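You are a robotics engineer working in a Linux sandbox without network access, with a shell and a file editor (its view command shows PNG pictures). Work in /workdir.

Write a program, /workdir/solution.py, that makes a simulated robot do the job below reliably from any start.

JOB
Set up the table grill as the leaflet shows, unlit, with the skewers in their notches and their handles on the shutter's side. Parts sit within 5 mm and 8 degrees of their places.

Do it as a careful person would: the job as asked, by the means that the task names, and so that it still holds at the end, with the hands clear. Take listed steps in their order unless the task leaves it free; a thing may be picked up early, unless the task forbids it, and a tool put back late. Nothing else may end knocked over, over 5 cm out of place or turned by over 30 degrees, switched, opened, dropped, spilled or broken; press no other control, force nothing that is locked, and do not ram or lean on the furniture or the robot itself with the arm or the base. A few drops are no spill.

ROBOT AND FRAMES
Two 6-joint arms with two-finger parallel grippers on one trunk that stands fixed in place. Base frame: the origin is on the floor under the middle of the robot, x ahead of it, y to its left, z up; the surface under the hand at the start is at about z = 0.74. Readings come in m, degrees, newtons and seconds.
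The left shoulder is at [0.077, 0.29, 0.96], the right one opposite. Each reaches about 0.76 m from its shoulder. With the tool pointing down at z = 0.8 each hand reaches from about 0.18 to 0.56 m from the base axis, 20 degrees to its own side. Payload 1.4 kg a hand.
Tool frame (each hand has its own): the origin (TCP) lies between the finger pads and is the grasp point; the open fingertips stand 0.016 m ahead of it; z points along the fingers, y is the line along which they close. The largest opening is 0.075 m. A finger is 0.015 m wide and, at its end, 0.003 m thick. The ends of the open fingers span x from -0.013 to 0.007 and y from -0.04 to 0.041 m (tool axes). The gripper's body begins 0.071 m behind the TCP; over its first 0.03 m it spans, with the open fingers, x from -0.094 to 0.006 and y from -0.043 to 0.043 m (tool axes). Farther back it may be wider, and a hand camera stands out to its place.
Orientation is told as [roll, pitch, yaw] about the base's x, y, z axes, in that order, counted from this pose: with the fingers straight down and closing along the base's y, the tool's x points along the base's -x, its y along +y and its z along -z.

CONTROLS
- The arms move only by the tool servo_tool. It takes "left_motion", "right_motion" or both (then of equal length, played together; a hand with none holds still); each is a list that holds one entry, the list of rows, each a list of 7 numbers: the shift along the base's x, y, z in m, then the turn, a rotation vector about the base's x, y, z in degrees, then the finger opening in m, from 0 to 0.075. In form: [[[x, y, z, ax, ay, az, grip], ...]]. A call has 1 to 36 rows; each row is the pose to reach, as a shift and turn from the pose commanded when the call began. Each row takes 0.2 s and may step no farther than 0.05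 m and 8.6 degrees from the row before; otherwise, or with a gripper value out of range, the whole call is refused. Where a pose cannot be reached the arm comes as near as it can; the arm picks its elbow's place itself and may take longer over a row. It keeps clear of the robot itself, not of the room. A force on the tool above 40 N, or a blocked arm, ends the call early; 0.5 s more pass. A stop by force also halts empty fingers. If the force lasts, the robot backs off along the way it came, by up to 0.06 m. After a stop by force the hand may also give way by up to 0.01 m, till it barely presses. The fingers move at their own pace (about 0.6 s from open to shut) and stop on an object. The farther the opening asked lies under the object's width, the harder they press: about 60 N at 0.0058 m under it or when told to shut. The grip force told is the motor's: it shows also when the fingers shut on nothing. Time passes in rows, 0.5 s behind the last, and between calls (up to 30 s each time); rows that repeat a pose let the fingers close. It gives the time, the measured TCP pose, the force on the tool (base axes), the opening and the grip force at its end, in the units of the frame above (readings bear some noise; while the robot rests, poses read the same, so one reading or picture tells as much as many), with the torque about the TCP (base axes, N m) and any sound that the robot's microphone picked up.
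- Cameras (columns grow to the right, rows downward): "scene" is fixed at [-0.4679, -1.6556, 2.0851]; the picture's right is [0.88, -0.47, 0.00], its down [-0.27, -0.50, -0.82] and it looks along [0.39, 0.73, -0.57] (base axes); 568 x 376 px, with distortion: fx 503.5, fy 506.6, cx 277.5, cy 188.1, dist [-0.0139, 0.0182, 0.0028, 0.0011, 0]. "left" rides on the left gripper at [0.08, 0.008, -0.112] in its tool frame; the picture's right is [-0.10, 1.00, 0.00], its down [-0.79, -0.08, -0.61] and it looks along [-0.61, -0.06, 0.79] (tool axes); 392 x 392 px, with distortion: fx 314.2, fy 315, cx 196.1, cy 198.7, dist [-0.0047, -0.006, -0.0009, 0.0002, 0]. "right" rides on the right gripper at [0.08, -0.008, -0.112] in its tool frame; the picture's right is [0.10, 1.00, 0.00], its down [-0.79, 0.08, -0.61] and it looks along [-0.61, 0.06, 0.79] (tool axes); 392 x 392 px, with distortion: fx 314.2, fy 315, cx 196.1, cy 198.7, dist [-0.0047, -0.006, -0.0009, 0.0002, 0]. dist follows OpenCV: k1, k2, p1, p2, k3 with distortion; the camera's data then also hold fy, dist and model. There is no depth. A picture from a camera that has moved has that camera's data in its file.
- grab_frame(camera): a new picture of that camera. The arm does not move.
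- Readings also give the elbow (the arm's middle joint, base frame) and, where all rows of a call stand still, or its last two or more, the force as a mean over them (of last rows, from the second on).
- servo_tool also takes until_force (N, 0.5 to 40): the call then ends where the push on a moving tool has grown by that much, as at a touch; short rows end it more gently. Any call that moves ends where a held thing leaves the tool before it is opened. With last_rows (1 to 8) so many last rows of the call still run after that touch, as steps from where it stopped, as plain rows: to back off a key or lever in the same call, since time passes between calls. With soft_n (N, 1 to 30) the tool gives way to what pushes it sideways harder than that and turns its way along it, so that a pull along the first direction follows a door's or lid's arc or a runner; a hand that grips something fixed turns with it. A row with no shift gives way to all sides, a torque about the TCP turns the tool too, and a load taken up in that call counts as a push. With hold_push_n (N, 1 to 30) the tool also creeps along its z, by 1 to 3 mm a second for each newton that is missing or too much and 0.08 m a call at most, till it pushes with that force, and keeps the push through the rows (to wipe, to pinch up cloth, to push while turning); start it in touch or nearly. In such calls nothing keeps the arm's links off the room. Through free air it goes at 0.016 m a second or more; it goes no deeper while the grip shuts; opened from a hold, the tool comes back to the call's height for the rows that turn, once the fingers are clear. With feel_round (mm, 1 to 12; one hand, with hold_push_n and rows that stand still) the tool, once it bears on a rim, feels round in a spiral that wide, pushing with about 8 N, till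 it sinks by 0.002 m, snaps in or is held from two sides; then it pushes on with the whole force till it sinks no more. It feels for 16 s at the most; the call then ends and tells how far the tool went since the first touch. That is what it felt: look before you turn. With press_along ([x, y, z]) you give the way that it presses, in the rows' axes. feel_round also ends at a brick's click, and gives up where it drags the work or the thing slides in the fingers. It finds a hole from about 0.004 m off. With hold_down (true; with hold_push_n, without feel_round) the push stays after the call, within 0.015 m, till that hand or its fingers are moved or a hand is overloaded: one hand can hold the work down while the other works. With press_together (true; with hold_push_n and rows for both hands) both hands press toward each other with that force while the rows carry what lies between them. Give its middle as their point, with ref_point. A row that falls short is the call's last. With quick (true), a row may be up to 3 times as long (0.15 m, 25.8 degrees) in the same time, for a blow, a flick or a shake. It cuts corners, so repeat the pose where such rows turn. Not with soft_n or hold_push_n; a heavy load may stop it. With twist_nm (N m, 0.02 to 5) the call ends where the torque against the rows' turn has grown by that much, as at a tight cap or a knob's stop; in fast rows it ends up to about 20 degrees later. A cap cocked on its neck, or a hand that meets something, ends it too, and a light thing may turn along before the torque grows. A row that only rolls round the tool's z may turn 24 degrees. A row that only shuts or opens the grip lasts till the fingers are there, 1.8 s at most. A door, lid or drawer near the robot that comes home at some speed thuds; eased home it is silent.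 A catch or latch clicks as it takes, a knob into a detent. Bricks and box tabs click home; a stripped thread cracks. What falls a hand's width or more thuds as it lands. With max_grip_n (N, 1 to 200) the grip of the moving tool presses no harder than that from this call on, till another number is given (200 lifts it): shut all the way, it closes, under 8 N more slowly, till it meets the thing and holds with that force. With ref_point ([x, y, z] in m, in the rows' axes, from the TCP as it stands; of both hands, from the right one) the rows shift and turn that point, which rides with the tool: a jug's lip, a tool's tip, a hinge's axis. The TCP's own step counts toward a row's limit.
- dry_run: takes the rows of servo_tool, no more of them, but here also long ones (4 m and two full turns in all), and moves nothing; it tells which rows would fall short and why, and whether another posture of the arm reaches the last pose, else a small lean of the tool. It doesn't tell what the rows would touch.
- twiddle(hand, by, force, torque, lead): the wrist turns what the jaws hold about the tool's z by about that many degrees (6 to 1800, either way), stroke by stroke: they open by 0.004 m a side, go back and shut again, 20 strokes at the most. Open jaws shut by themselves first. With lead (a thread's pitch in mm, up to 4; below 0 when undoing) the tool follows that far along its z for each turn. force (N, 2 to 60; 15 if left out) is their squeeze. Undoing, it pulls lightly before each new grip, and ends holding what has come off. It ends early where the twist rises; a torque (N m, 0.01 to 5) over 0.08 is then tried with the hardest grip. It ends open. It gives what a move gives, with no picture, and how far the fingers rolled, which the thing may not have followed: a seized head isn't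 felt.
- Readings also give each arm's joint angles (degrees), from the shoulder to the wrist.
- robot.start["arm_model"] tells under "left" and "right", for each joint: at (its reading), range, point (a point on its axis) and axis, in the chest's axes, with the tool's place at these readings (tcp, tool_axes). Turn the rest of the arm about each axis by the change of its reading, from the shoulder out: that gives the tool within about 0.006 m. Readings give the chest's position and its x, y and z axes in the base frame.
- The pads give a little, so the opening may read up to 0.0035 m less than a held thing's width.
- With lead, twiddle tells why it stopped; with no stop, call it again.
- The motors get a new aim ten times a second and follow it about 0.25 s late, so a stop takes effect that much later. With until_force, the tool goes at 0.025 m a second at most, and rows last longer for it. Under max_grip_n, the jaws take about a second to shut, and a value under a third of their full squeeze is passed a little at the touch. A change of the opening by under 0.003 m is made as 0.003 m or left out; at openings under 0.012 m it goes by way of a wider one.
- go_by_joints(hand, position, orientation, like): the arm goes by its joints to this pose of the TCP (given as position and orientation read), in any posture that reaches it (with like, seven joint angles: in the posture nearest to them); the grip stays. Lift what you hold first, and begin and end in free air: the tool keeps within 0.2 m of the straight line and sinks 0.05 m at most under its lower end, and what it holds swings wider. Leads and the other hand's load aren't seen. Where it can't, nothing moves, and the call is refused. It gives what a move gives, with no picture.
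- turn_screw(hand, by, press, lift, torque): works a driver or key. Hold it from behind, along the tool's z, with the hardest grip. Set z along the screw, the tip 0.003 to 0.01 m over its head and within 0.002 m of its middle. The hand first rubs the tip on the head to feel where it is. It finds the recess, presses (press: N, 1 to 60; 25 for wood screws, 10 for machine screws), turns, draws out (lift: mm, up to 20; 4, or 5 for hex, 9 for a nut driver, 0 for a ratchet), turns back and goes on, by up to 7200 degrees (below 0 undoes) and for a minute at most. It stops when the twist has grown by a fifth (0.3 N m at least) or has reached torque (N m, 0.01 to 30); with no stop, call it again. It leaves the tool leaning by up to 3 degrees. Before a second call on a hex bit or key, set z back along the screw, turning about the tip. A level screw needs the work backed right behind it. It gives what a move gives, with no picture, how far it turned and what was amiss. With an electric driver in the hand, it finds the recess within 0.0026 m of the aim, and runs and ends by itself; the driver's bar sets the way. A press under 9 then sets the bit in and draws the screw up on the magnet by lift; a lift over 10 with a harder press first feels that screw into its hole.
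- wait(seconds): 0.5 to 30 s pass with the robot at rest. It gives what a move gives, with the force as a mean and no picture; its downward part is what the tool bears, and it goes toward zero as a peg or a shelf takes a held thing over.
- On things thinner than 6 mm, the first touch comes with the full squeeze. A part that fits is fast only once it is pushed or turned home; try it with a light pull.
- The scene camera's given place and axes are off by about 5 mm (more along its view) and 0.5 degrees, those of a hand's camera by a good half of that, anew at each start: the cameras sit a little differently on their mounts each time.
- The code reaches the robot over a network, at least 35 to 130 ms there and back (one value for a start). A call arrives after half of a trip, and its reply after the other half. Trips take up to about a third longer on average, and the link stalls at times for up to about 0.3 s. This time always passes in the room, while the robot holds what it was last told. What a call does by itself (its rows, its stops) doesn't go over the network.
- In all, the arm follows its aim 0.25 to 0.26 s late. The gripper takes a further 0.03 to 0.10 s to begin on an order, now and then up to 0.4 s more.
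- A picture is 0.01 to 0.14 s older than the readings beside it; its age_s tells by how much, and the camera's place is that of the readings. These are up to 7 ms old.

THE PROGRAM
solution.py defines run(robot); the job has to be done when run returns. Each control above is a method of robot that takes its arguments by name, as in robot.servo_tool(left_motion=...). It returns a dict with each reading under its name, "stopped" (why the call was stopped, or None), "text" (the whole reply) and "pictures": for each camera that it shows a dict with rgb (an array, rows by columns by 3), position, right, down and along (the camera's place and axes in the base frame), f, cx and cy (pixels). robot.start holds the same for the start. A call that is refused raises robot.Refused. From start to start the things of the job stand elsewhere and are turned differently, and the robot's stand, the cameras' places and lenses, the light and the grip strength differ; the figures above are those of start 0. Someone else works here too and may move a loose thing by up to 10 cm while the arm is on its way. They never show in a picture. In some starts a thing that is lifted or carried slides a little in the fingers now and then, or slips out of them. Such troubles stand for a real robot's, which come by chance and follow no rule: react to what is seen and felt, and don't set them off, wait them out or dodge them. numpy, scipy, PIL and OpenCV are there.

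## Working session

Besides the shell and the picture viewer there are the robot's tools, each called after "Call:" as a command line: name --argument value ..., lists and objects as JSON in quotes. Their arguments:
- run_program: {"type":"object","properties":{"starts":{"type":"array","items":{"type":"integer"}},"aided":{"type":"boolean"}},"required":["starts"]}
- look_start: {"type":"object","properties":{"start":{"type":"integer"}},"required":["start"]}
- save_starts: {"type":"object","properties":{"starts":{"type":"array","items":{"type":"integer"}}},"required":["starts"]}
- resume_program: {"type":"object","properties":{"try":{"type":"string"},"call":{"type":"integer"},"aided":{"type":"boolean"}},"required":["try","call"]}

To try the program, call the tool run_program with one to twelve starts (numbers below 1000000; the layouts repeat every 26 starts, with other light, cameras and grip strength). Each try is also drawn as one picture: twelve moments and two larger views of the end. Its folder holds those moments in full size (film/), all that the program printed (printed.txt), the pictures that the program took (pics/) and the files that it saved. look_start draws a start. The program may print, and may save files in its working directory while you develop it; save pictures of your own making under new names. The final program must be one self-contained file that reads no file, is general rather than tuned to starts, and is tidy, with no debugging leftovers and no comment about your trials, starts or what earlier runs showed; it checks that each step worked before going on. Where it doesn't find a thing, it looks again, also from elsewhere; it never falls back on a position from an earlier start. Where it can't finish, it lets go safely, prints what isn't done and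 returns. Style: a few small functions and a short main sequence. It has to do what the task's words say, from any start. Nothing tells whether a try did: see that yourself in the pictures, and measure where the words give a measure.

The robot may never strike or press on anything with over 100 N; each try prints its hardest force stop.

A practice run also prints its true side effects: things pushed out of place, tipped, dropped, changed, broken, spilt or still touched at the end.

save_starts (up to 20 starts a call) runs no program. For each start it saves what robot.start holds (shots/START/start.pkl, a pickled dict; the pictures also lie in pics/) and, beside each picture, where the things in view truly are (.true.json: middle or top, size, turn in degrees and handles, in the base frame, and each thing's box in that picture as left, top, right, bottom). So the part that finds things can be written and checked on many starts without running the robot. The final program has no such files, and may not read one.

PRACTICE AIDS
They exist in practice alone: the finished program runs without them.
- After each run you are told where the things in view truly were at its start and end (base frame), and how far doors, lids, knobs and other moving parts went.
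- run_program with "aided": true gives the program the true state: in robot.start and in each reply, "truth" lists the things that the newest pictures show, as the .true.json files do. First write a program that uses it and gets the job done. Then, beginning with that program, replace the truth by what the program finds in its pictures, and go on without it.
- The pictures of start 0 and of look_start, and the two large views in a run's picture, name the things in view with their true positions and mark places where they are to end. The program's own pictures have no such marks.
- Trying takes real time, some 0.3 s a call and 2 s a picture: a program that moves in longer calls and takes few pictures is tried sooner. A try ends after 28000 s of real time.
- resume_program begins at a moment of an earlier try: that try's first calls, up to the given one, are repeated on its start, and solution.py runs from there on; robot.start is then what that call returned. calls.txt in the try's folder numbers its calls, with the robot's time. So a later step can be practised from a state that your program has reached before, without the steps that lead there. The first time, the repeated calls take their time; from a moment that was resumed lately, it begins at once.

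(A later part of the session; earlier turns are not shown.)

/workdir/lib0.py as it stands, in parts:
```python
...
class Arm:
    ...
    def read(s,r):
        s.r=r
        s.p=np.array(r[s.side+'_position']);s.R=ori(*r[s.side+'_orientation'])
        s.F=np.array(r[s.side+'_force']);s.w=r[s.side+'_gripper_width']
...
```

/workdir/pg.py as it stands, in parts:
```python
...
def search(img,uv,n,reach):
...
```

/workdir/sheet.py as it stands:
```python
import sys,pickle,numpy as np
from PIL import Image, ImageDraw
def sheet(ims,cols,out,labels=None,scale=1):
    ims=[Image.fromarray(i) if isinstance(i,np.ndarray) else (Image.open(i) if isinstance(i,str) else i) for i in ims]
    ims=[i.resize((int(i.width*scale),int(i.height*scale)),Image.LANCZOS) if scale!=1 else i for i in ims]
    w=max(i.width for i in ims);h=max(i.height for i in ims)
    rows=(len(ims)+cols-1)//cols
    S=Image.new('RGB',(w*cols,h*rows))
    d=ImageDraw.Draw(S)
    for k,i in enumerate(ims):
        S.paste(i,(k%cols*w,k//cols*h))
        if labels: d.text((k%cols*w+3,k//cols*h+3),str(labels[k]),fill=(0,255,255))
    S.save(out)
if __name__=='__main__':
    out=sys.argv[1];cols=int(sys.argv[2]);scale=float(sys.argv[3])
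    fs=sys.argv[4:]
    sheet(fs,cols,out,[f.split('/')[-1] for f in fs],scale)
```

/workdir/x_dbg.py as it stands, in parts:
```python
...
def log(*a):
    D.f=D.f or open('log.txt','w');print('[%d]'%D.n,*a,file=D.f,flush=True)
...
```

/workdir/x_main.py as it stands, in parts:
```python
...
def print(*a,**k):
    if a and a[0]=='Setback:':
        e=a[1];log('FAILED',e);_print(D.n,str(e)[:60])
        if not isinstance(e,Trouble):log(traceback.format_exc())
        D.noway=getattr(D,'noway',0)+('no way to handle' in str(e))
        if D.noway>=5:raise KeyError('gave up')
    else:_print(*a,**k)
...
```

```bash
cd /workdir; ls runs/026_start146; tail -5 runs/026_start146/printed.txt; tail -12 runs/026_start146/log.txt | cut -c1-200; tail -3 runs/026_start146/calls.txt | cut -c1-200; dmesg 2>/dev/null | tail -3; free -m
cat > cs5.py <<'EOF'
import re,glob,numpy as np
np.set_printoptions(precision=1,suppress=True,linewidth=200)
def tr(l):
    t=re.search(r'TRUE \[(.*?)\] yaw (-?\d+) tilt (\d+)',l)
    return np.r_[np.array(t[1].split(),float)[:2],float(t[2]),float(t[3])] if t else np.full(4,np.nan)
R=[]
for f in sorted(glob.glob('runs/026_start*/log.txt')):
    L=open(f).read().split('\n')
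    for i,l in enumerate(L):
        if 'SHOVE' in l:
            off=np.array(re.search(r'\[([^\]]*)\] from',l.split('SHOVE')[1])[1].split(),float);N=int(l.split()[3]);seg=[]
            for x in L[i+1:]:
                if 'SHOVE' in x or 'CHECKPOINT' in x:break
                seg.append(x)
            g=lambda k:next((x for x in seg[::-1] if k in x),'')
            a,b,c=tr(l),tr(g('before release')),tr(g('inspected'));e=re.search(r'err \[(.*?)\]',g('inspected'))
            print(f[14:17],l.split()[0],l.split()[2],N,'goal',off,'from',a,'held',b-np.r_[off,0],'end',c-np.r_[off,0],'insp err',e and np.array(e[1].split(),float)[:2],'w',g('grip 0.0').split()[-1:],g('shoved').split('shoved')[-1],g('FAILED')[6:60])
            R.append([N,*(b[:3]-off),*(c[:3]-off)])
R=np.array(R);R=R[np.isfinite(R).all(1)]
for n in (5,10):print(n,(R[:,0]==n).sum(),np.sqrt((R[R[:,0]==n,1:]**2).mean(0)))
EOF
python cs5.py
```

```text
calls.txt
ck
film
film.png
log.txt
ov
pics
printed.txt
solution.py
306 no way to handle the charcoal
436 no way to handle the charcoal
[480]   loc l rail 0.80*/0.75 126 moved (1.7 -2.9 0.4|0.2 -0.1 0.0) vs truth [ 0.7 -1.8  0.5] tilt 0
[481]   move miss(base) [ 0.3 -1.1  3. ] rot [-0.2 -0.2  1. ] F [-3.   3.   1.5]
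[482]   loc l rail 0.77*/0.78 307 moved (0.5 0.4 -1.0|-0.1 -0.1 0.1) vs truth [ 0.7 -2.5  0. ] tilt 0
[483]   move miss(base) [ 1.4 -0.9  1. ] rot [ 0.1 -0.3  0.4] F [-1.2  1.8  1.6]
[484]   move miss(base) [ 0.4 -1.3  0. ] rot [-0.3 -0.3 -0.1] F [-1.7  2.6  0.7]
[485]   grip 0.0 -> 8.7
[486]   move miss(base) [ -4.    8.3 -10.4] rot [ 0.4  2.1 -1.1] F [ 0.5  0.  -4.9]
[486] RAKE charcoal (714.4 52.4 740.0|-0.0 -0.0 -59.7) left 1.0 0.2350246 (27.4 0.0 26.8|-169.0 0.0 61.9)
[486]   cheapest 0.5 0.1s
[487]   go l [-16.1  55.9  52.6  41.4  15.4  28.3] miss [-0.4 -1.5  1.8 -1.3 -0.9 -0.1] 5.8s
[488]   loc l rail 0.78*/0.77/0.80 140 moved (-0.1 -0.1 -0.9|-0.4 -0.1 -0.3) vs truth [-0.7 -1.3  0.9] tilt 12
[488]   loc l grill 0.86*/0.86 215 moved (-0.4 -1.3 -0.3|0.0 0.1 -0.2) vs truth 
486 1206.2 s servo_tool
487 1229.3 s servo_tool
488 1229.4 s grab_frame
               total        used        free      shared  buff/cache   available
Mem:            3984         401        3248          13         578        3583
Swap:              0           0           0
130 [381] 0 10 goal [ 4.8 -2.9  6.2] from [2. 0. 0. 0.] held [-1.8  0.9 -0.2  7. ] end [-1.8  1.9 -0.2  0. ] insp err [-0.7  0.5] w ['21.6']  [ 0.4 -0.4  1.6] 
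130 [404] 0 10 goal [ 0. -0.  0.] from [ 3. -1.  6.  0.] held [-0. -2.  2.  7.] end [-0. -3.  3.  0.] insp err [0.6 1.4] w ['22.1']  [ 0.  -0.5  1.4] 
130 [424] 0 5 goal [ 5.6 -1.9 -2.6] from [-0. -3.  3.  0.] held [-0.6 -0.1  0.6  8. ] end [-0.6  0.9  0.6  0. ] insp err [ 0.3 -0.4] w ['21.6']  [ 0.6 -0.7  0.9] 
130 [447] 0 5 goal [-0.  0.  0.] from [ 5. -1. -2.  0.] held [-3.  1.  2.  9.] end [-3.  3.  2.  0.] insp err [0.1 1.9] w ['21.6']  [1.  0.4 1.1] 
130 [471] 1 5 goal [4.1 3.6 2.4] from [-0.  0.  0.  0.] held [ 0.9 -1.6  0.6  0. ] end [-0.1 -1.6  0.6  0. ] insp err [ 0.4 -0.3] w ['22.9']  [-0.2 -0.2 -0.4] 
130 [494] 1 5 goal [-0.  0. -0.] from [4. 2. 3. 0.] held [ 1. -1.  3. 11.] end [-2. -1.  1.  0.] insp err [-1.  -0.4] w ['22.3']  [ 2.4 -2.4  0.9] 
130 [517] 1 10 goal [ 4.9 -2.9 -4.3] from [-2. -1.  1.  0.] held [ 0.1 -0.1  1.3  0. ] end [ 0.1 -0.1  1.3  0. ] insp err [0.3 0.2] w ['22.7']  [ 0.7  0.3 -0.1] 
130 [539] 1 10 goal [-0. -0.  0.] from [ 5. -3. -3.  0.] held [-2. -2.  0.  3.] end [-2. -1.  1.  0.] insp err [0.9 0.4] w ['23.7']  [ 0.9 -0.4  0.9] 
130 [562] 2 10 goal [-6.   0.4 -5.1] from [ -0.  -3.  -2. 179.] held [  5.   -2.4  -4.9 171. ] end [  4.   -4.4  -4.9 179. ] insp err [-0.5  0.4] w ['22.9']  [-0.4 -0.3 -0.5] 
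130 [586] 2 10 goal [ 0. -0. -0.] from [ -2.  -4. -10. 179.] held [  3.  -1.   0. 178.] end [  3.   1.   1. 179.] insp err [-0.1  0.5] w ['23.5']  [-0.1 -0.7 -0.5] 
130 [608] 2 5 goal [-5.5  2.   5.6] from [  3.   1.   1. 179.] held [ -0.5   0.    0.4 179. ] end [ -1.5  -1.    0.4 179. ] insp err [0.4 0.8] w ['23.9']  [-1.5  1.8 -0.7] 
130 [634] 2 5 goal [-0.  0. -0.] from [ -7.   1.   6. 179.] held [  0.   1.   0. 179.] end [  0.   1.   0. 179.] insp err [0.1 0.4] w ['23.9']  [ 0.  -0.6  1.1] 
130 [655] 3 5 goal [ 3.9 -3.8  5.7] from [-1. -4. -1.  0.] held [-1.9 -1.2  2.3  2. ] end [-1.9 -2.2  2.3  0. ] insp err [-0.3  1.1] w ['22.5']  [-1.6 -1.9 -0.6] 
130 [682] 3 5 goal [-0.  0. -0.] from [ 2. -6.  8.  0.] held [ 1. -1.  1.  0.] end [1. 1. 1. 0.] insp err [-1.5  0.6] w ['22.7']  [-0.2  0.3 -1.2] 
130 [705] 3 10 goal [ 5.2  2.5 -4. ] from [1. 1. 1. 0.] held [-3.2 -0.5  2.   1. ] end [-2.2 -1.5  3.   0. ] insp err [-1.3  0.5] w ['22.7']  [-0.   0.3  2.6] 
130 [726] 3 10 goal [-0.  0.  0.] from [ 3.  1. -1.  0.] held [nan nan nan nan] end [-4.  5.  2.  0.] insp err [1.5 1.2] w []  FAILED the fingers did not get round the charcoal
132 [354] 0 10 goal [-2.2 -4.7 -4.6] from [0. 2. 2. 0.] held [ 0.2  0.7 -0.4  8. ] end [ 0.2  1.7 -0.4  0. ] insp err [0.6 0.2] w ['22.0']  [ 0.8 -0.5 -1. ] 
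132 [375] 0 10 goal [0. 0. 0.] from [-2. -3. -5.  0.] held [0. 0. 0. 9.] end [0. 2. 1. 0.] insp err [ 0.2 -1.1] w ['21.7']  [ 0.6 -0.6  0.5] 
132 [394] 0 5 goal [ 5.6 -1.8 -1.2] from [0. 2. 1. 0.] held [-3.6 -0.2  2.2  9. ] end [-3.6  1.8  2.2  0. ] insp err [ 0.7 -0.6] w ['21.7']  [ 0.1  0.5 -0.9] 
132 [414] 0 5 goal [ 0. -0.  0.] from [2. 0. 1. 0.] held [0. 1. 0. 8.] end [0. 2. 0. 0.] insp err [-0.3  0.2] w ['21.7']  [ 0.8  0.1 -0.7] 
132 [434] 1 5 goal [6.  0.1 3.2] from [ 2. -1.  4.  0.] held [0.  0.9 0.8 3. ] end [0.  1.9 0.8 0. ] insp err [-0.6 -1.5] w ['23.2']  [ 0.3 -0.6  0.7] 
132 [455] 1 5 goal [-0. -0.  0.] from [6. 2. 4. 0.] held [ 3. -1. -2.  0.] end [ 3. -1. -1.  0.] insp err [ 0.  -0.1] w ['23.6']  [-0.1 -0.9  1.6] 
132 [475] 1 10 goal [ 3.6 -4.   0.1] from [ 3. -1. -1.  0.] held [-0.6  0.   0.9  4. ] end [-0.6  1.   0.9  0. ] insp err [-1.5 -0.9] w ['23.2']  [-1.6  0.8 -0.5] 
132 [499] 1 10 goal [ 0. -0.  0.] from [ 3. -3.  1.  0.] held [2. 1. 3. 1.] end [3. 1. 3. 0.] insp err [-1.3 -0.6] w ['22.8']  [ 0.3 -0.5  0.2] 
132 [519] 2 10 goal [5.6 1.8 6. ] from [-2.  0.  0.  0.] held [-1.6  0.2 -2.   1. ] end [-1.6 -0.8 -2.   0. ] insp err [ 0.5 -0. ] w ['21.7']  [0.2 0.6 0.9] 
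132 [541] 2 10 goal [ 0.  0. -0.] from [4. 1. 4. 0.] held [ 1.  1. -1.  0.] end [ 0.  1. -1.  0.] insp err [ 0.3 -0.5] w ['22.0']  [ 0.8 -0.3  1.1] 
132 [562] 2 5 goal [ 2.2  4.7 -2.9] from [ 0.  1. -1.  0.] held [-0.2 -0.7 -1.1  0. ] end [-0.2 -0.7 -1.1  0. ] insp err [ 1.7 -0.6] w ['22.4']  [-1.   0.3 -0.9] 
132 [586] 2 5 goal [ 0. -0.  0.] from [ 2.  4. -4.  0.] held [ 0.  0. -3.  1.] end [ 0.  0. -3.  0.] insp err [ 0.5 -0. ] w ['22.4']  [ 0.5 -0.4 -0. ] 
132 [606] 3 5 goal [-4.   3.7 -3.1] from [-2. -1.  0.  0.] held [ 0.  -1.7 -1.9  1. ] end [-1.  -2.7 -0.9  0. ] insp err [0.2 0.1] w ['23.2']  [-0.9 -0.8 -0. ] 
132 [632] 3 5 goal [ 0. -0.  0.] from [-5.  1. -4.  0.] held [-1.  1. -1.  6.] end [-1.  0. -1.  0.] insp err [ 0.3 -0.4] w ['22.0']  [-0.5  0.6 -0.1] 
132 [652] 3 10 goal [-5.9 -0.9 -6.8] from [-1.  0. -1.  0.] held [0.9 1.9 0.8 8. ] end [ 0.9 -0.1  0.8  0. ] insp err [ 0.1 -0.3] w ['22.0']  [ 0.1  0.2 -0.7] 
132 [675] 3 10 goal [-0. -0. -0.] from [-5. -1. -6.  0.] held [-1.  1.  0.  8.] end [-1. -1.  0.  0.] insp err [-0.2 -0.5] w ['21.7']  [-0.6  0.5 -0.7] 
137 [326] 0 10 goal [5.7 1.6 0.4] from [-1.   4.1  1.   0. ] held [-1.7  0.5  0.6  8. ] end [-1.7  2.5  0.6  0. ] insp err [-1.  -0.5] w ['22.1']  [-0.2  0.7 -0. ] 
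137 [347] 0 10 goal [ 0. -0.  0.] from [4.  4.1 1.  0. ] held [ 1.   0.1  1.  10. ] end [1.  2.1 1.  0. ] insp err [ 0.4 -0.4] w ['22.1']  [ 0.5 -0.4 -1.1] 
137 [366] 0 5 goal [-6.   0.3  2.5] from [1.  2.1 1.  0. ] held [-2.  -1.2  3.5  8. ] end [-3.  -3.2  3.5  0. ] insp err [-0.5  0.1] w ['22.1']  [-0.5  0.4 -0.2] 
137 [389] 0 5 goal [-0. -0.  0.] from [-9.  -2.9  6.   0. ] held [nan nan nan nan] end [-9.  -2.9  6.   0. ] insp err [-0.2  0. ] w []  FAILED the fingers did not get round the charcoal
144 [306] 0 10 goal [ 5.5  2.  -2.8] from [-1.3  5.7  2.   0. ] held [-3.9  0.9  0.8  8. ] end [-3.9  2.3  0.8  0. ] insp err [1.6 0.1] w ['21.8']  [-0.3  0.9 -0.3] 
144 [327] 0 10 goal [0. 0. 0.] from [ 1.6  4.3 -2.   0. ] held [-2.  -0.7  1.  10. ] end [-1.3  1.5  1.   0. ] insp err [0.7 0. ] w ['21.4']  [ 0.   0.4 -0.4] 
144 [348] 0 5 goal [5.3 2.4 4.9] from [-1.3  1.5  1.   0. ] held [-2.3 -2.4  2.1  7. ] end [-2.3 -0.9  2.1  0. ] insp err [0.5 0.5] w ['21.8']  [-0.7 -0.7 -0.4] 
144 [369] 0 5 goal [ 0.  0. -0.] from [3.  1.5 7.  0. ] held [-0.6 -2.1  1.   5. ] end [-1.3 -1.4  1.   0. ] insp err [1.  0.6] w ['22.4']  [-0.9 -0.4  0. ] 
144 [389] 1 5 goal [6.  0.4 0.9] from [-0.8  3.6 -1.   0. ] held [-6.8 -1.1  4.1  7. ] end [-6.1 -0.4  4.1  0. ] insp err [0. 0.] w ['22.1']  [-0.3 -0.2  0.2] 
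144 [409] 1 5 goal [-0.  0.  0.] from [-0.1  0.   5.   0. ] held [-0.8  2.2  3.   1. ] end [-0.8  2.2  3.   0. ] insp err [ 1.6 -0.3] w ['22.4']  [-0.  -0.7 -0. ] 
144 [428] 1 10 goal [-5.8  1.1 -5.5] from [-0.8  2.2  3.   0. ] held [ 0.7 -0.4  0.5  0. ] end [ 0.7 -1.8  1.5  0. ] insp err [ 0.2 -0.5] w ['22.4']  [-0.4 -0.5 -0.6] 
144 [449] 1 10 goal [-0. -0. -0.] from [-5.1 -0.7 -4.   0. ] held [-2.3  0.7  0.   0. ] end [-2.3  0.7  0.   0. ] insp err [ 0.3 -0. ] w ['22.1']  [-0.8  0.1 -0. ] 
144 [468] 2 10 goal [-4.6  3.2 -2. ] from [-3.4  1.1  5.   0. ] held [-0.9  1.4 -1.   2. ] end [-0.2  0.7 -1.   0. ] insp err [0.3 0.7] w ['22.4']  [0.7 0.4 0.6] 
144 [489] 2 10 goal [ 0.  0. -0.] from [-4.8  3.9 -3.   0. ] held [-2.   1.1  1.   1. ] end [-2.   1.1  1.   0. ] insp err [1.  0.4] w ['22.8']  [-0.3  0.2  0.2] 
144 [509] 2 5 goal [ 1.3  4.9 -5.4] from [-2.   1.1  1.   0. ] held [-2.6  1.1  2.4  1. ] end [-2.6  1.1  2.4  0. ] insp err [ 2.1 -0.2] w ['22.8']  [ 0.2  0.4 -0.1] 
144 [532] 2 5 goal [0. 0. 0.] from [-1.3  6.  -3.   0. ] held [-1.3  0.4  0.   0. ] end [-1.3  0.4  1.   0. ] insp err [0.7 1.4] w ['22.4']  [-0.4  0.9 -0.6] 
144 [551] 3 5 goal [ 2.7  4.4 -5.4] from [-1.6 -3.9  1.   0. ] held [nan nan nan nan] end [nan nan nan nan] insp err None w []  FAILED something is in the way to the charcoal
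5 23 [2.1 1.2 2.  2.2 1.6 1.9]
10 23 [2.  1.1 1.5 1.9 1.8 1.7]
```

```bash
cd /workdir; cat lg.py | head -20; python lg.py 026 130 726-734 | cut -c1-170; echo; python lg.py 026 137 389-397| cut -c1-170; echo; python lg.py 026 144 551-558| cut -c1-170
```

```text
import sys,glob,re
run=glob.glob('/workdir/runs/%03d_start%s'%(int(sys.argv[1]),sys.argv[2]))[0]
for l in open(run+'/log.txt'):
    m=re.match(r'\[(\d+)\]',l)
    if m and not re.search(r"\]\s+go |grip 75|cheapest",l) and any(int(a.split('-')[0])<=int(m[1])<=int(a.split('-')[-1]) for a in sys.argv[3:]) and 'TEXT stopped' not in l:
        l=re.sub(r' +',' ',l.rstrip());l=re.sub(r' rot \[.*?\]','',l).replace('vs truth','T').replace('miss(base) ','').replace('[ ','[')
        print(l[:150])
[726] loc r grill 0.91*/0.89 252 moved (-0.1 -0.2 0.0|-0.1 -0.0 -0.1) T [0.9 -3.8 0. ]
[726] inspect charcoal 1.11 (3.4 1.1 -0.0|-0.0 0.0 1.9)
[726] inspected charcoal 1.11 err [-1.3 0.5 -0.2] tilt 0 TRUE [3. 1. 0.2] yaw -1 tilt 0
[726] SHOVE 3 10 [-0. 0. 0.] from TRUE [3. 1. 0.2] yaw -1 tilt 0
[727] grip 36.4 -> 35.7
[729] loc r grill 0.94 327 moved (-1.7 -2.0 -0.3|-0.2 0.1 0.2) T [0.9 -3.8 0. ]
[730] move [-3. -2.8 -1.7] F [3.5 1.8 -0.2]
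[731] loc r grill 0.92*/0.92* 253 moved (-0.4 -0.0 0.8|0.1 0.1 -0.0) T [0.9 -3.8 0. ]
[732] move [0.8 -3. 7.1] F [3.3 -0.5 11.3]
[733] move [0.7 -5. 10.3] F [0.8 -5. 25.3]
[733] FAILED the fingers did not get round the charcoal
[734] move [-0.5 9.2 -19.9] F [-2.6 -0.6 -0.8]

[389] loc l grill 0.91*/0.91 265 moved (-0.6 0.4 -0.1|-0.1 0.1 0.1) T [-0.4 4.1 -0.1]
[389] inspect charcoal 0.95 (-3.6 -3.0 -0.0|0.0 0.0 3.1)
[389] inspected charcoal 0.95 err [-0.5 0.1 -0.2] tilt 0 TRUE [-9. -2.9 0.2] yaw 6 tilt 0
[389] SHOVE 0 5 [-0. -0. 0.] from TRUE [-9. -2.9 0.2] yaw 6 tilt 0
[390] grip 36.4 -> 36.3
[392] loc l grill 0.97 301 moved (0.7 -0.6 -0.7|0.1 -0.0 -0.2) T [-0.5 4.1 -0.1]
[393] move [0.6 0.7 0.7] F [-1.9 1.1 -0.3]
[394] loc l grill 0.98 177 moved (0.0 -0.2 -0.1|-0.1 0.0 0.0) T [-0.5 4.1 -0.1]
[395] move [-1.7 0.9 6.1] F [-0.5 0. 10.4]
[396] move [-2.9 3.7 10.4] F [-7. 2.2 26.6]
[396] FAILED the fingers did not get round the charcoal
[397] move [5.8 -7. -19.7] F [2.4 -1.7 0.4]

[551] loc l grill 0.86*/0.87 407 moved (-0.9 0.3 -0.2|0.1 0.1 0.2) T [-4.2 -3.2 -0. ]
[551] inspect charcoal 1.22 (-0.6 1.8 0.0|0.0 -0.0 0.5)
[551] inspected charcoal 1.22 err [0.7 1.4 -0.2] tilt 0 TRUE [-1.3 0.4 0.2] yaw 1 tilt 0
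[551] SHOVE 3 5 [2.7 4.4 -5.4] from TRUE [-1.6 -3.9 0.2] yaw 1 tilt 0
[552] grip 29.0 -> 29.9
[554] loc l grill 0.90 199 moved (2.8 -0.7 0.3|-0.1 -0.3 -0.2) T [-4.2 -3.2 -0. ]
[555] move [0.1 0. 2.4] F [0.3 0.6 0.9]
[556] loc l grill 0.81 151 moved (0.5 -0.5 -0.2|0.1 0.0 0.0) T [-4.2 -3.2 -0. ]
[557] move [-1.2 3.1 8. ] F [-1.7 4.6 23.2]
[557] FAILED something is in the way to the charcoal
[558] move [0.3 -3.3 -12. ] F [1.3 -0.7 -1.4]
```

```bash
cd /workdir; python lg.py 026 137 218-250 | cut -c1-170; echo; python lg.py 026 144 606-616 | cut -c1-170;  python lg.py 026 144 640-647 | cut -c1-170; python lg.py 026 144 676-712 | grep -v " loc . \(chicken\|leek\|grill\)" | cut -c1-170
```

```text
[219] move [-1.4 0.2 -0.6] F [-3.1 1. -0.4]
[220] loc l charcoal 0.93 42 moved (0.1 0.0 -0.0|0.1 -1.0 0.3) T [-0.5 -1.8 -4.1] tilt 9
[220] loc l grill 0.97 139 moved (2.1 -1.7 -0.3|-0.2 -0.0 -0.2) T [-0.3 3.7 0. ]
[221] move [-1. -1.5 0.3] F [-5.3 1.7 -0.6]
[222] move [-0.3 -0.9 0.9] F [1. -0.7 0. ]
[223] move [-1.1 0.7 -2.1] F [5. -1.8 -0.3]
[224] loc l charcoal 0.95 42 moved (-0.1 0.1 0.1|-0.2 0.1 -0.1) T [-4. -0. -2.2] tilt 9
[224] loc l grill 0.97 83 moved (-0.1 0.6 0.8|0.0 0.0 0.0) T [-0.3 3.7 0. ]
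[224] bottom charcoal [-1. -0.1 -2.6] top -2.5
[224] before release TRUE [3. -1.9 2.2] yaw 0 tilt 9
[225] grip 29.3 -> 29.0
[226] opened TRUE [2. -0.9 0.2] yaw 0 tilt 0
[227] grip 29.3 -> 29.0
[228] move [0.9 -0.5 -3.6] F [1.7 -1.2 -0.5]
[231] loc l grill 0.92*/0.92 314 moved (0.6 0.1 0.1|0.0 -0.0 -0.1) T [-0.3 3.7 0. ]
[231] inspect charcoal 1.06 (1.6 -0.9 -0.0|0.0 -0.0 0.1)
[233] loc l grill 0.96 231 moved (1.1 -0.1 -0.4|0.1 0.0 -0.2) T [-0.3 3.6 0. ]
[233] inspect charcoal 0.74 (1.7 -0.7 -0.0|-0.0 -0.0 0.1)
[233] inspected charcoal 0.74 err [-0.3 0.2 -0.2] tilt 0 TRUE [2. -0.9 0.2] yaw 0 tilt 0
[233] PLACED charcoal (1.7 -0.7 -0.0|-0.0 -0.0 0.1) True
[233] CHECKPOINT 8 cpu 110 wall 662
[233] barred 0 strain 0
[234] grip 49.5 -> 49.8
[236] loc l charcoal 1.00 58 moved (-0.7 -1.1 -0.3|-0.0 0.0 0.1) T [0.8 0.3 0.1] tilt 0
[236] loc l platter 0.88*/0.88 112 moved (-3.7 -1.9 -1.9|-0.1 -0.0 0.0) T
[236] loc l leek 0.90*/0.84 50 moved (2.1 2.4 3.9|-0.1 -0.5 0.2) T [0.4 0.7 1. ] tilt 0
[237] move [-1.2 -0.8 0.4] F [0.3 -0.5 1.1]
[238] loc l charcoal 0.84/1.00* 62 moved (-1.6 -0.6 -0.6|-0.1 0.2 -0.1) T [1.9 -1.1 0.1] tilt 0
[239] move [-1.4 0.9 -0.8] F [-6. 0.5 -0.3]
[240] move [1.2 0.3 -0.1] F [-6.2 -0.1 -0.2]
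[241] grip 0.0 -> 21.1
[242] move [1.4 1.1 -2. ] F [4.9 -0.5 -1.4]
[244] loc l charcoal 0.94 52 moved (1.0 -0.7 0.5|0.9 -0.6 -1.3) T [-5.3 0.8 -4.4] tilt 11
[244] loc l grill 0.92*/0.93 214 moved (0.1 -0.4 0.2|-0.1 -0.1 -0.0) T [-0.6 4.2 -0. ]
[244] FAILED no way to handle the charcoal
[247] loc l grill 0.90*/0.90 458 moved (1.4 0.5 1.1|0.1 -0.2 -0.0) T [-0.6 4.1 -0. ]
[248] loc l charcoal 0.85/0.93* 48 moved (-4.0 -0.0 0.0|0.1 3.1 -1.0) T [1.6 1.2 -4.3] tilt 16
[248] loc l grill 0.89*/0.89 457 moved (0.1 0.0 0.1|0.0 -0.0 -0.0) T [-0.6 4.1 -0. ]
[248] release (0.0 0.0 -1.0|0.0 0.0 0.0) opening 33
[250] move [0.4 -0. 2.4] F [0.5 -0.5 1.4]

[606] move [-0.2 -0.5 -0.3] F [2.9 -0.8 -1.4]
[606] nudged [0.2 0.2 0.9]
[606] before release TRUE [2.1 0.3 4.4] yaw 0 tilt 0
[607] grip 20.3 -> 19.7
[608] move [1.6 0.8 -1.5] F [3.5 0.1 -0.5]
[611] loc l grill 0.89 109 moved (-1.1 0.8 -0.4|0.1 0.1 0.2) T [-3.9 -2.8 -0. ]
[611] inspect rail 0.82 (1.1 -0.0 0.4|-0.2 0.1 0.1)
[611] inspected rail 0.82/0.88/0.86 err [0.4 -0.3 -0. ] tilt 0 TRUE [0.7 0.3 0.4] yaw 0 tilt 0
[611] PLACED rail (1.1 -0.0 0.4|-0.2 0.1 0.1) True
[611] CHECKPOINT 6 cpu 239 wall 1594
[612] grip 25.0 -> 24.8
[614] loc l rail 0.58*/0.57 316 moved (0.0 -0.0 0.0|-0.0 -0.0 -0.0) T [88.6 2.5 -0.2] tilt 0
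[614] FAILED the rail is not where it was
[615] move [-0.2 -0.1 -1.1] F [-0.6 0.7 -0.3]
[643] loc l grill 0.95 63 moved (0.2 0.3 -0.3|0.0 0.0 0.0) T [-3.9 -2.8 -0. ]
[643] loc l platter 0.78 465 moved (3.0 3.0 0.1|-0.3 -0.2 0.6) T
[643] loc l rail 0.67 411 moved (13.0 0.3 0.0|-0.2 -0.1 1.6) T [89. 2.5 -0.1] tilt 0
[643] loc l chicken 0.75 208 moved (1.6 -0.0 0.0|0.0 0.0 0.0) T [-4.6 -1.3 0.4] tilt 0
[643] loc l chicken 0.87 295 moved (-0.5 -0.4 0.1|0.1 0.1 0.7) T [-4.2 -0.1 0.5] tilt 0
[643] loc l chicken 0.77 301 moved (0.1 -2.2 -0.1|0.0 0.0 -0.4) T [-4.1 1.3 0.4] tilt 0
[643] loc l leek 0.83 332 moved (1.2 -2.7 0.0|0.0 0.0 -2.0) T [-4.2 -1.2 0.7] tilt 0
[643] loc l leek 0.94 329 moved (2.4 -0.0 -0.2|0.0 0.1 -1.6) T [-4.1 1.1 0.7] tilt 0
[643] loc l holder 0.97 186 moved (2.1 1.2 -0.5|-0.2 0.0 -2.2) T
[643] things Counter({'charcoal': 4, 'chicken': 3, 'grate': 2, 'rail': 2, 'leek': 2, 'leaflet': 1, 'pan': 1, 'shutter': 1, 'platter': 1, 'holder': 1})
[643] CHECKPOINT 6 cpu 252 wall 1672
[644] grip 25.0 -> 24.5
[646] loc l rail 0.58*/0.60 315 moved (0.0 -0.0 0.0|0.0 0.0 0.0) T [89. 2.7 -0.1] tilt 0
[646] FAILED the rail is not where it was
[647] move [0.1 -0.1 -0.7] F [-0.5 0. -1.5]
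[676] grip 25.0 -> 25.2
[678] loc l rail 0.69/0.85* 195 moved (-42.1 -0.6 -0.1|0.1 -0.2 -0.0) T [2. -1.4 -0.1] tilt 0
[678] FAILED the rail is not where it was
[679] move [-0.1 -0.1 -1.3] F [-0.2 -0.8 -1.4]
[707] loc l platter 0.75 400 moved (-3.5 2.2 0.1|0.0 0.2 0.4) T [-0.8 -2.6 0.1] tilt 0
[707] loc l rail 0.50 306 moved (-0.0 0.0 0.0|-0.0 -0.0 0.0) T [45.6 154.9 -86.8] tilt 0
[707] loc l holder 0.73 194 moved (-3.8 -0.9 -0.3|0.1 0.1 -7.7) T
[707] things Counter({'charcoal': 4, 'chicken': 3, 'grate': 2, 'rail': 2, 'leek': 2, 'leaflet': 1, 'pan': 1, 'shutter': 1, 'platter': 1, 'holder': 1})
[707] CHECKPOINT 6 cpu 276 wall 1825
[707] FAILED no way to handle the rail
```

```bash
cd /workdir; cat ov.py; ls runs/026_start144/ov | awk '$1>="616" && $1<="708"' | tr '\n' ' '; S=0.5 python ov.py 026 144 614 646 678 620 622 624 626 628 630 632 634 636
```

```text
import sys,glob,os
from sheet import sheet
run=glob.glob('/workdir/runs/%03d_start%s'%(int(sys.argv[1]),sys.argv[2]))[0]
scale=float(os.environ.get('S',0.55));fs=[];lb=[]
for a in sys.argv[3:]:
    raw=a.endswith('r');a=a.rstrip('r');lo,hi=(a.split('-')*2)[:2]
    for n in range(int(lo),int(hi)+1):
        f=glob.glob('%s/ov/%03d.jpg'%(run,n)) if not raw else []
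        f=f if not raw else glob.glob('%s/pics/%03d_[lr]*.png'%(run,n))
        if f:fs.append(f[0]);lb.append(n)
from PIL import Image
s=int(784*scale)
sheet([Image.open(f).resize((s,s),Image.LANCZOS) for f in fs],min(len(fs),max(1,1600//s)),'/workdir/view/a.png',lb)
617.jpg 621.jpg 623.jpg 627.jpg 629.jpg 635.jpg 643.jpg 646.jpg 649.jpg 653.jpg 655.jpg 657.jpg 659.jpg 663.jpg 665.jpg 671.jpg 673.jpg 675.jpg 678.jpg 681.jpg 685.jpg 687.jpg 689.jpg 691.jpg 693.jpg 695.jpg 699.jpg 705.jpg 707.jpg 
```

```bash
cd /workdir; S=0.5 python ov.py 026 144 646 678 617 621 623 627 629 635 643 625r 631r 633r
```

```text
(no output)
```

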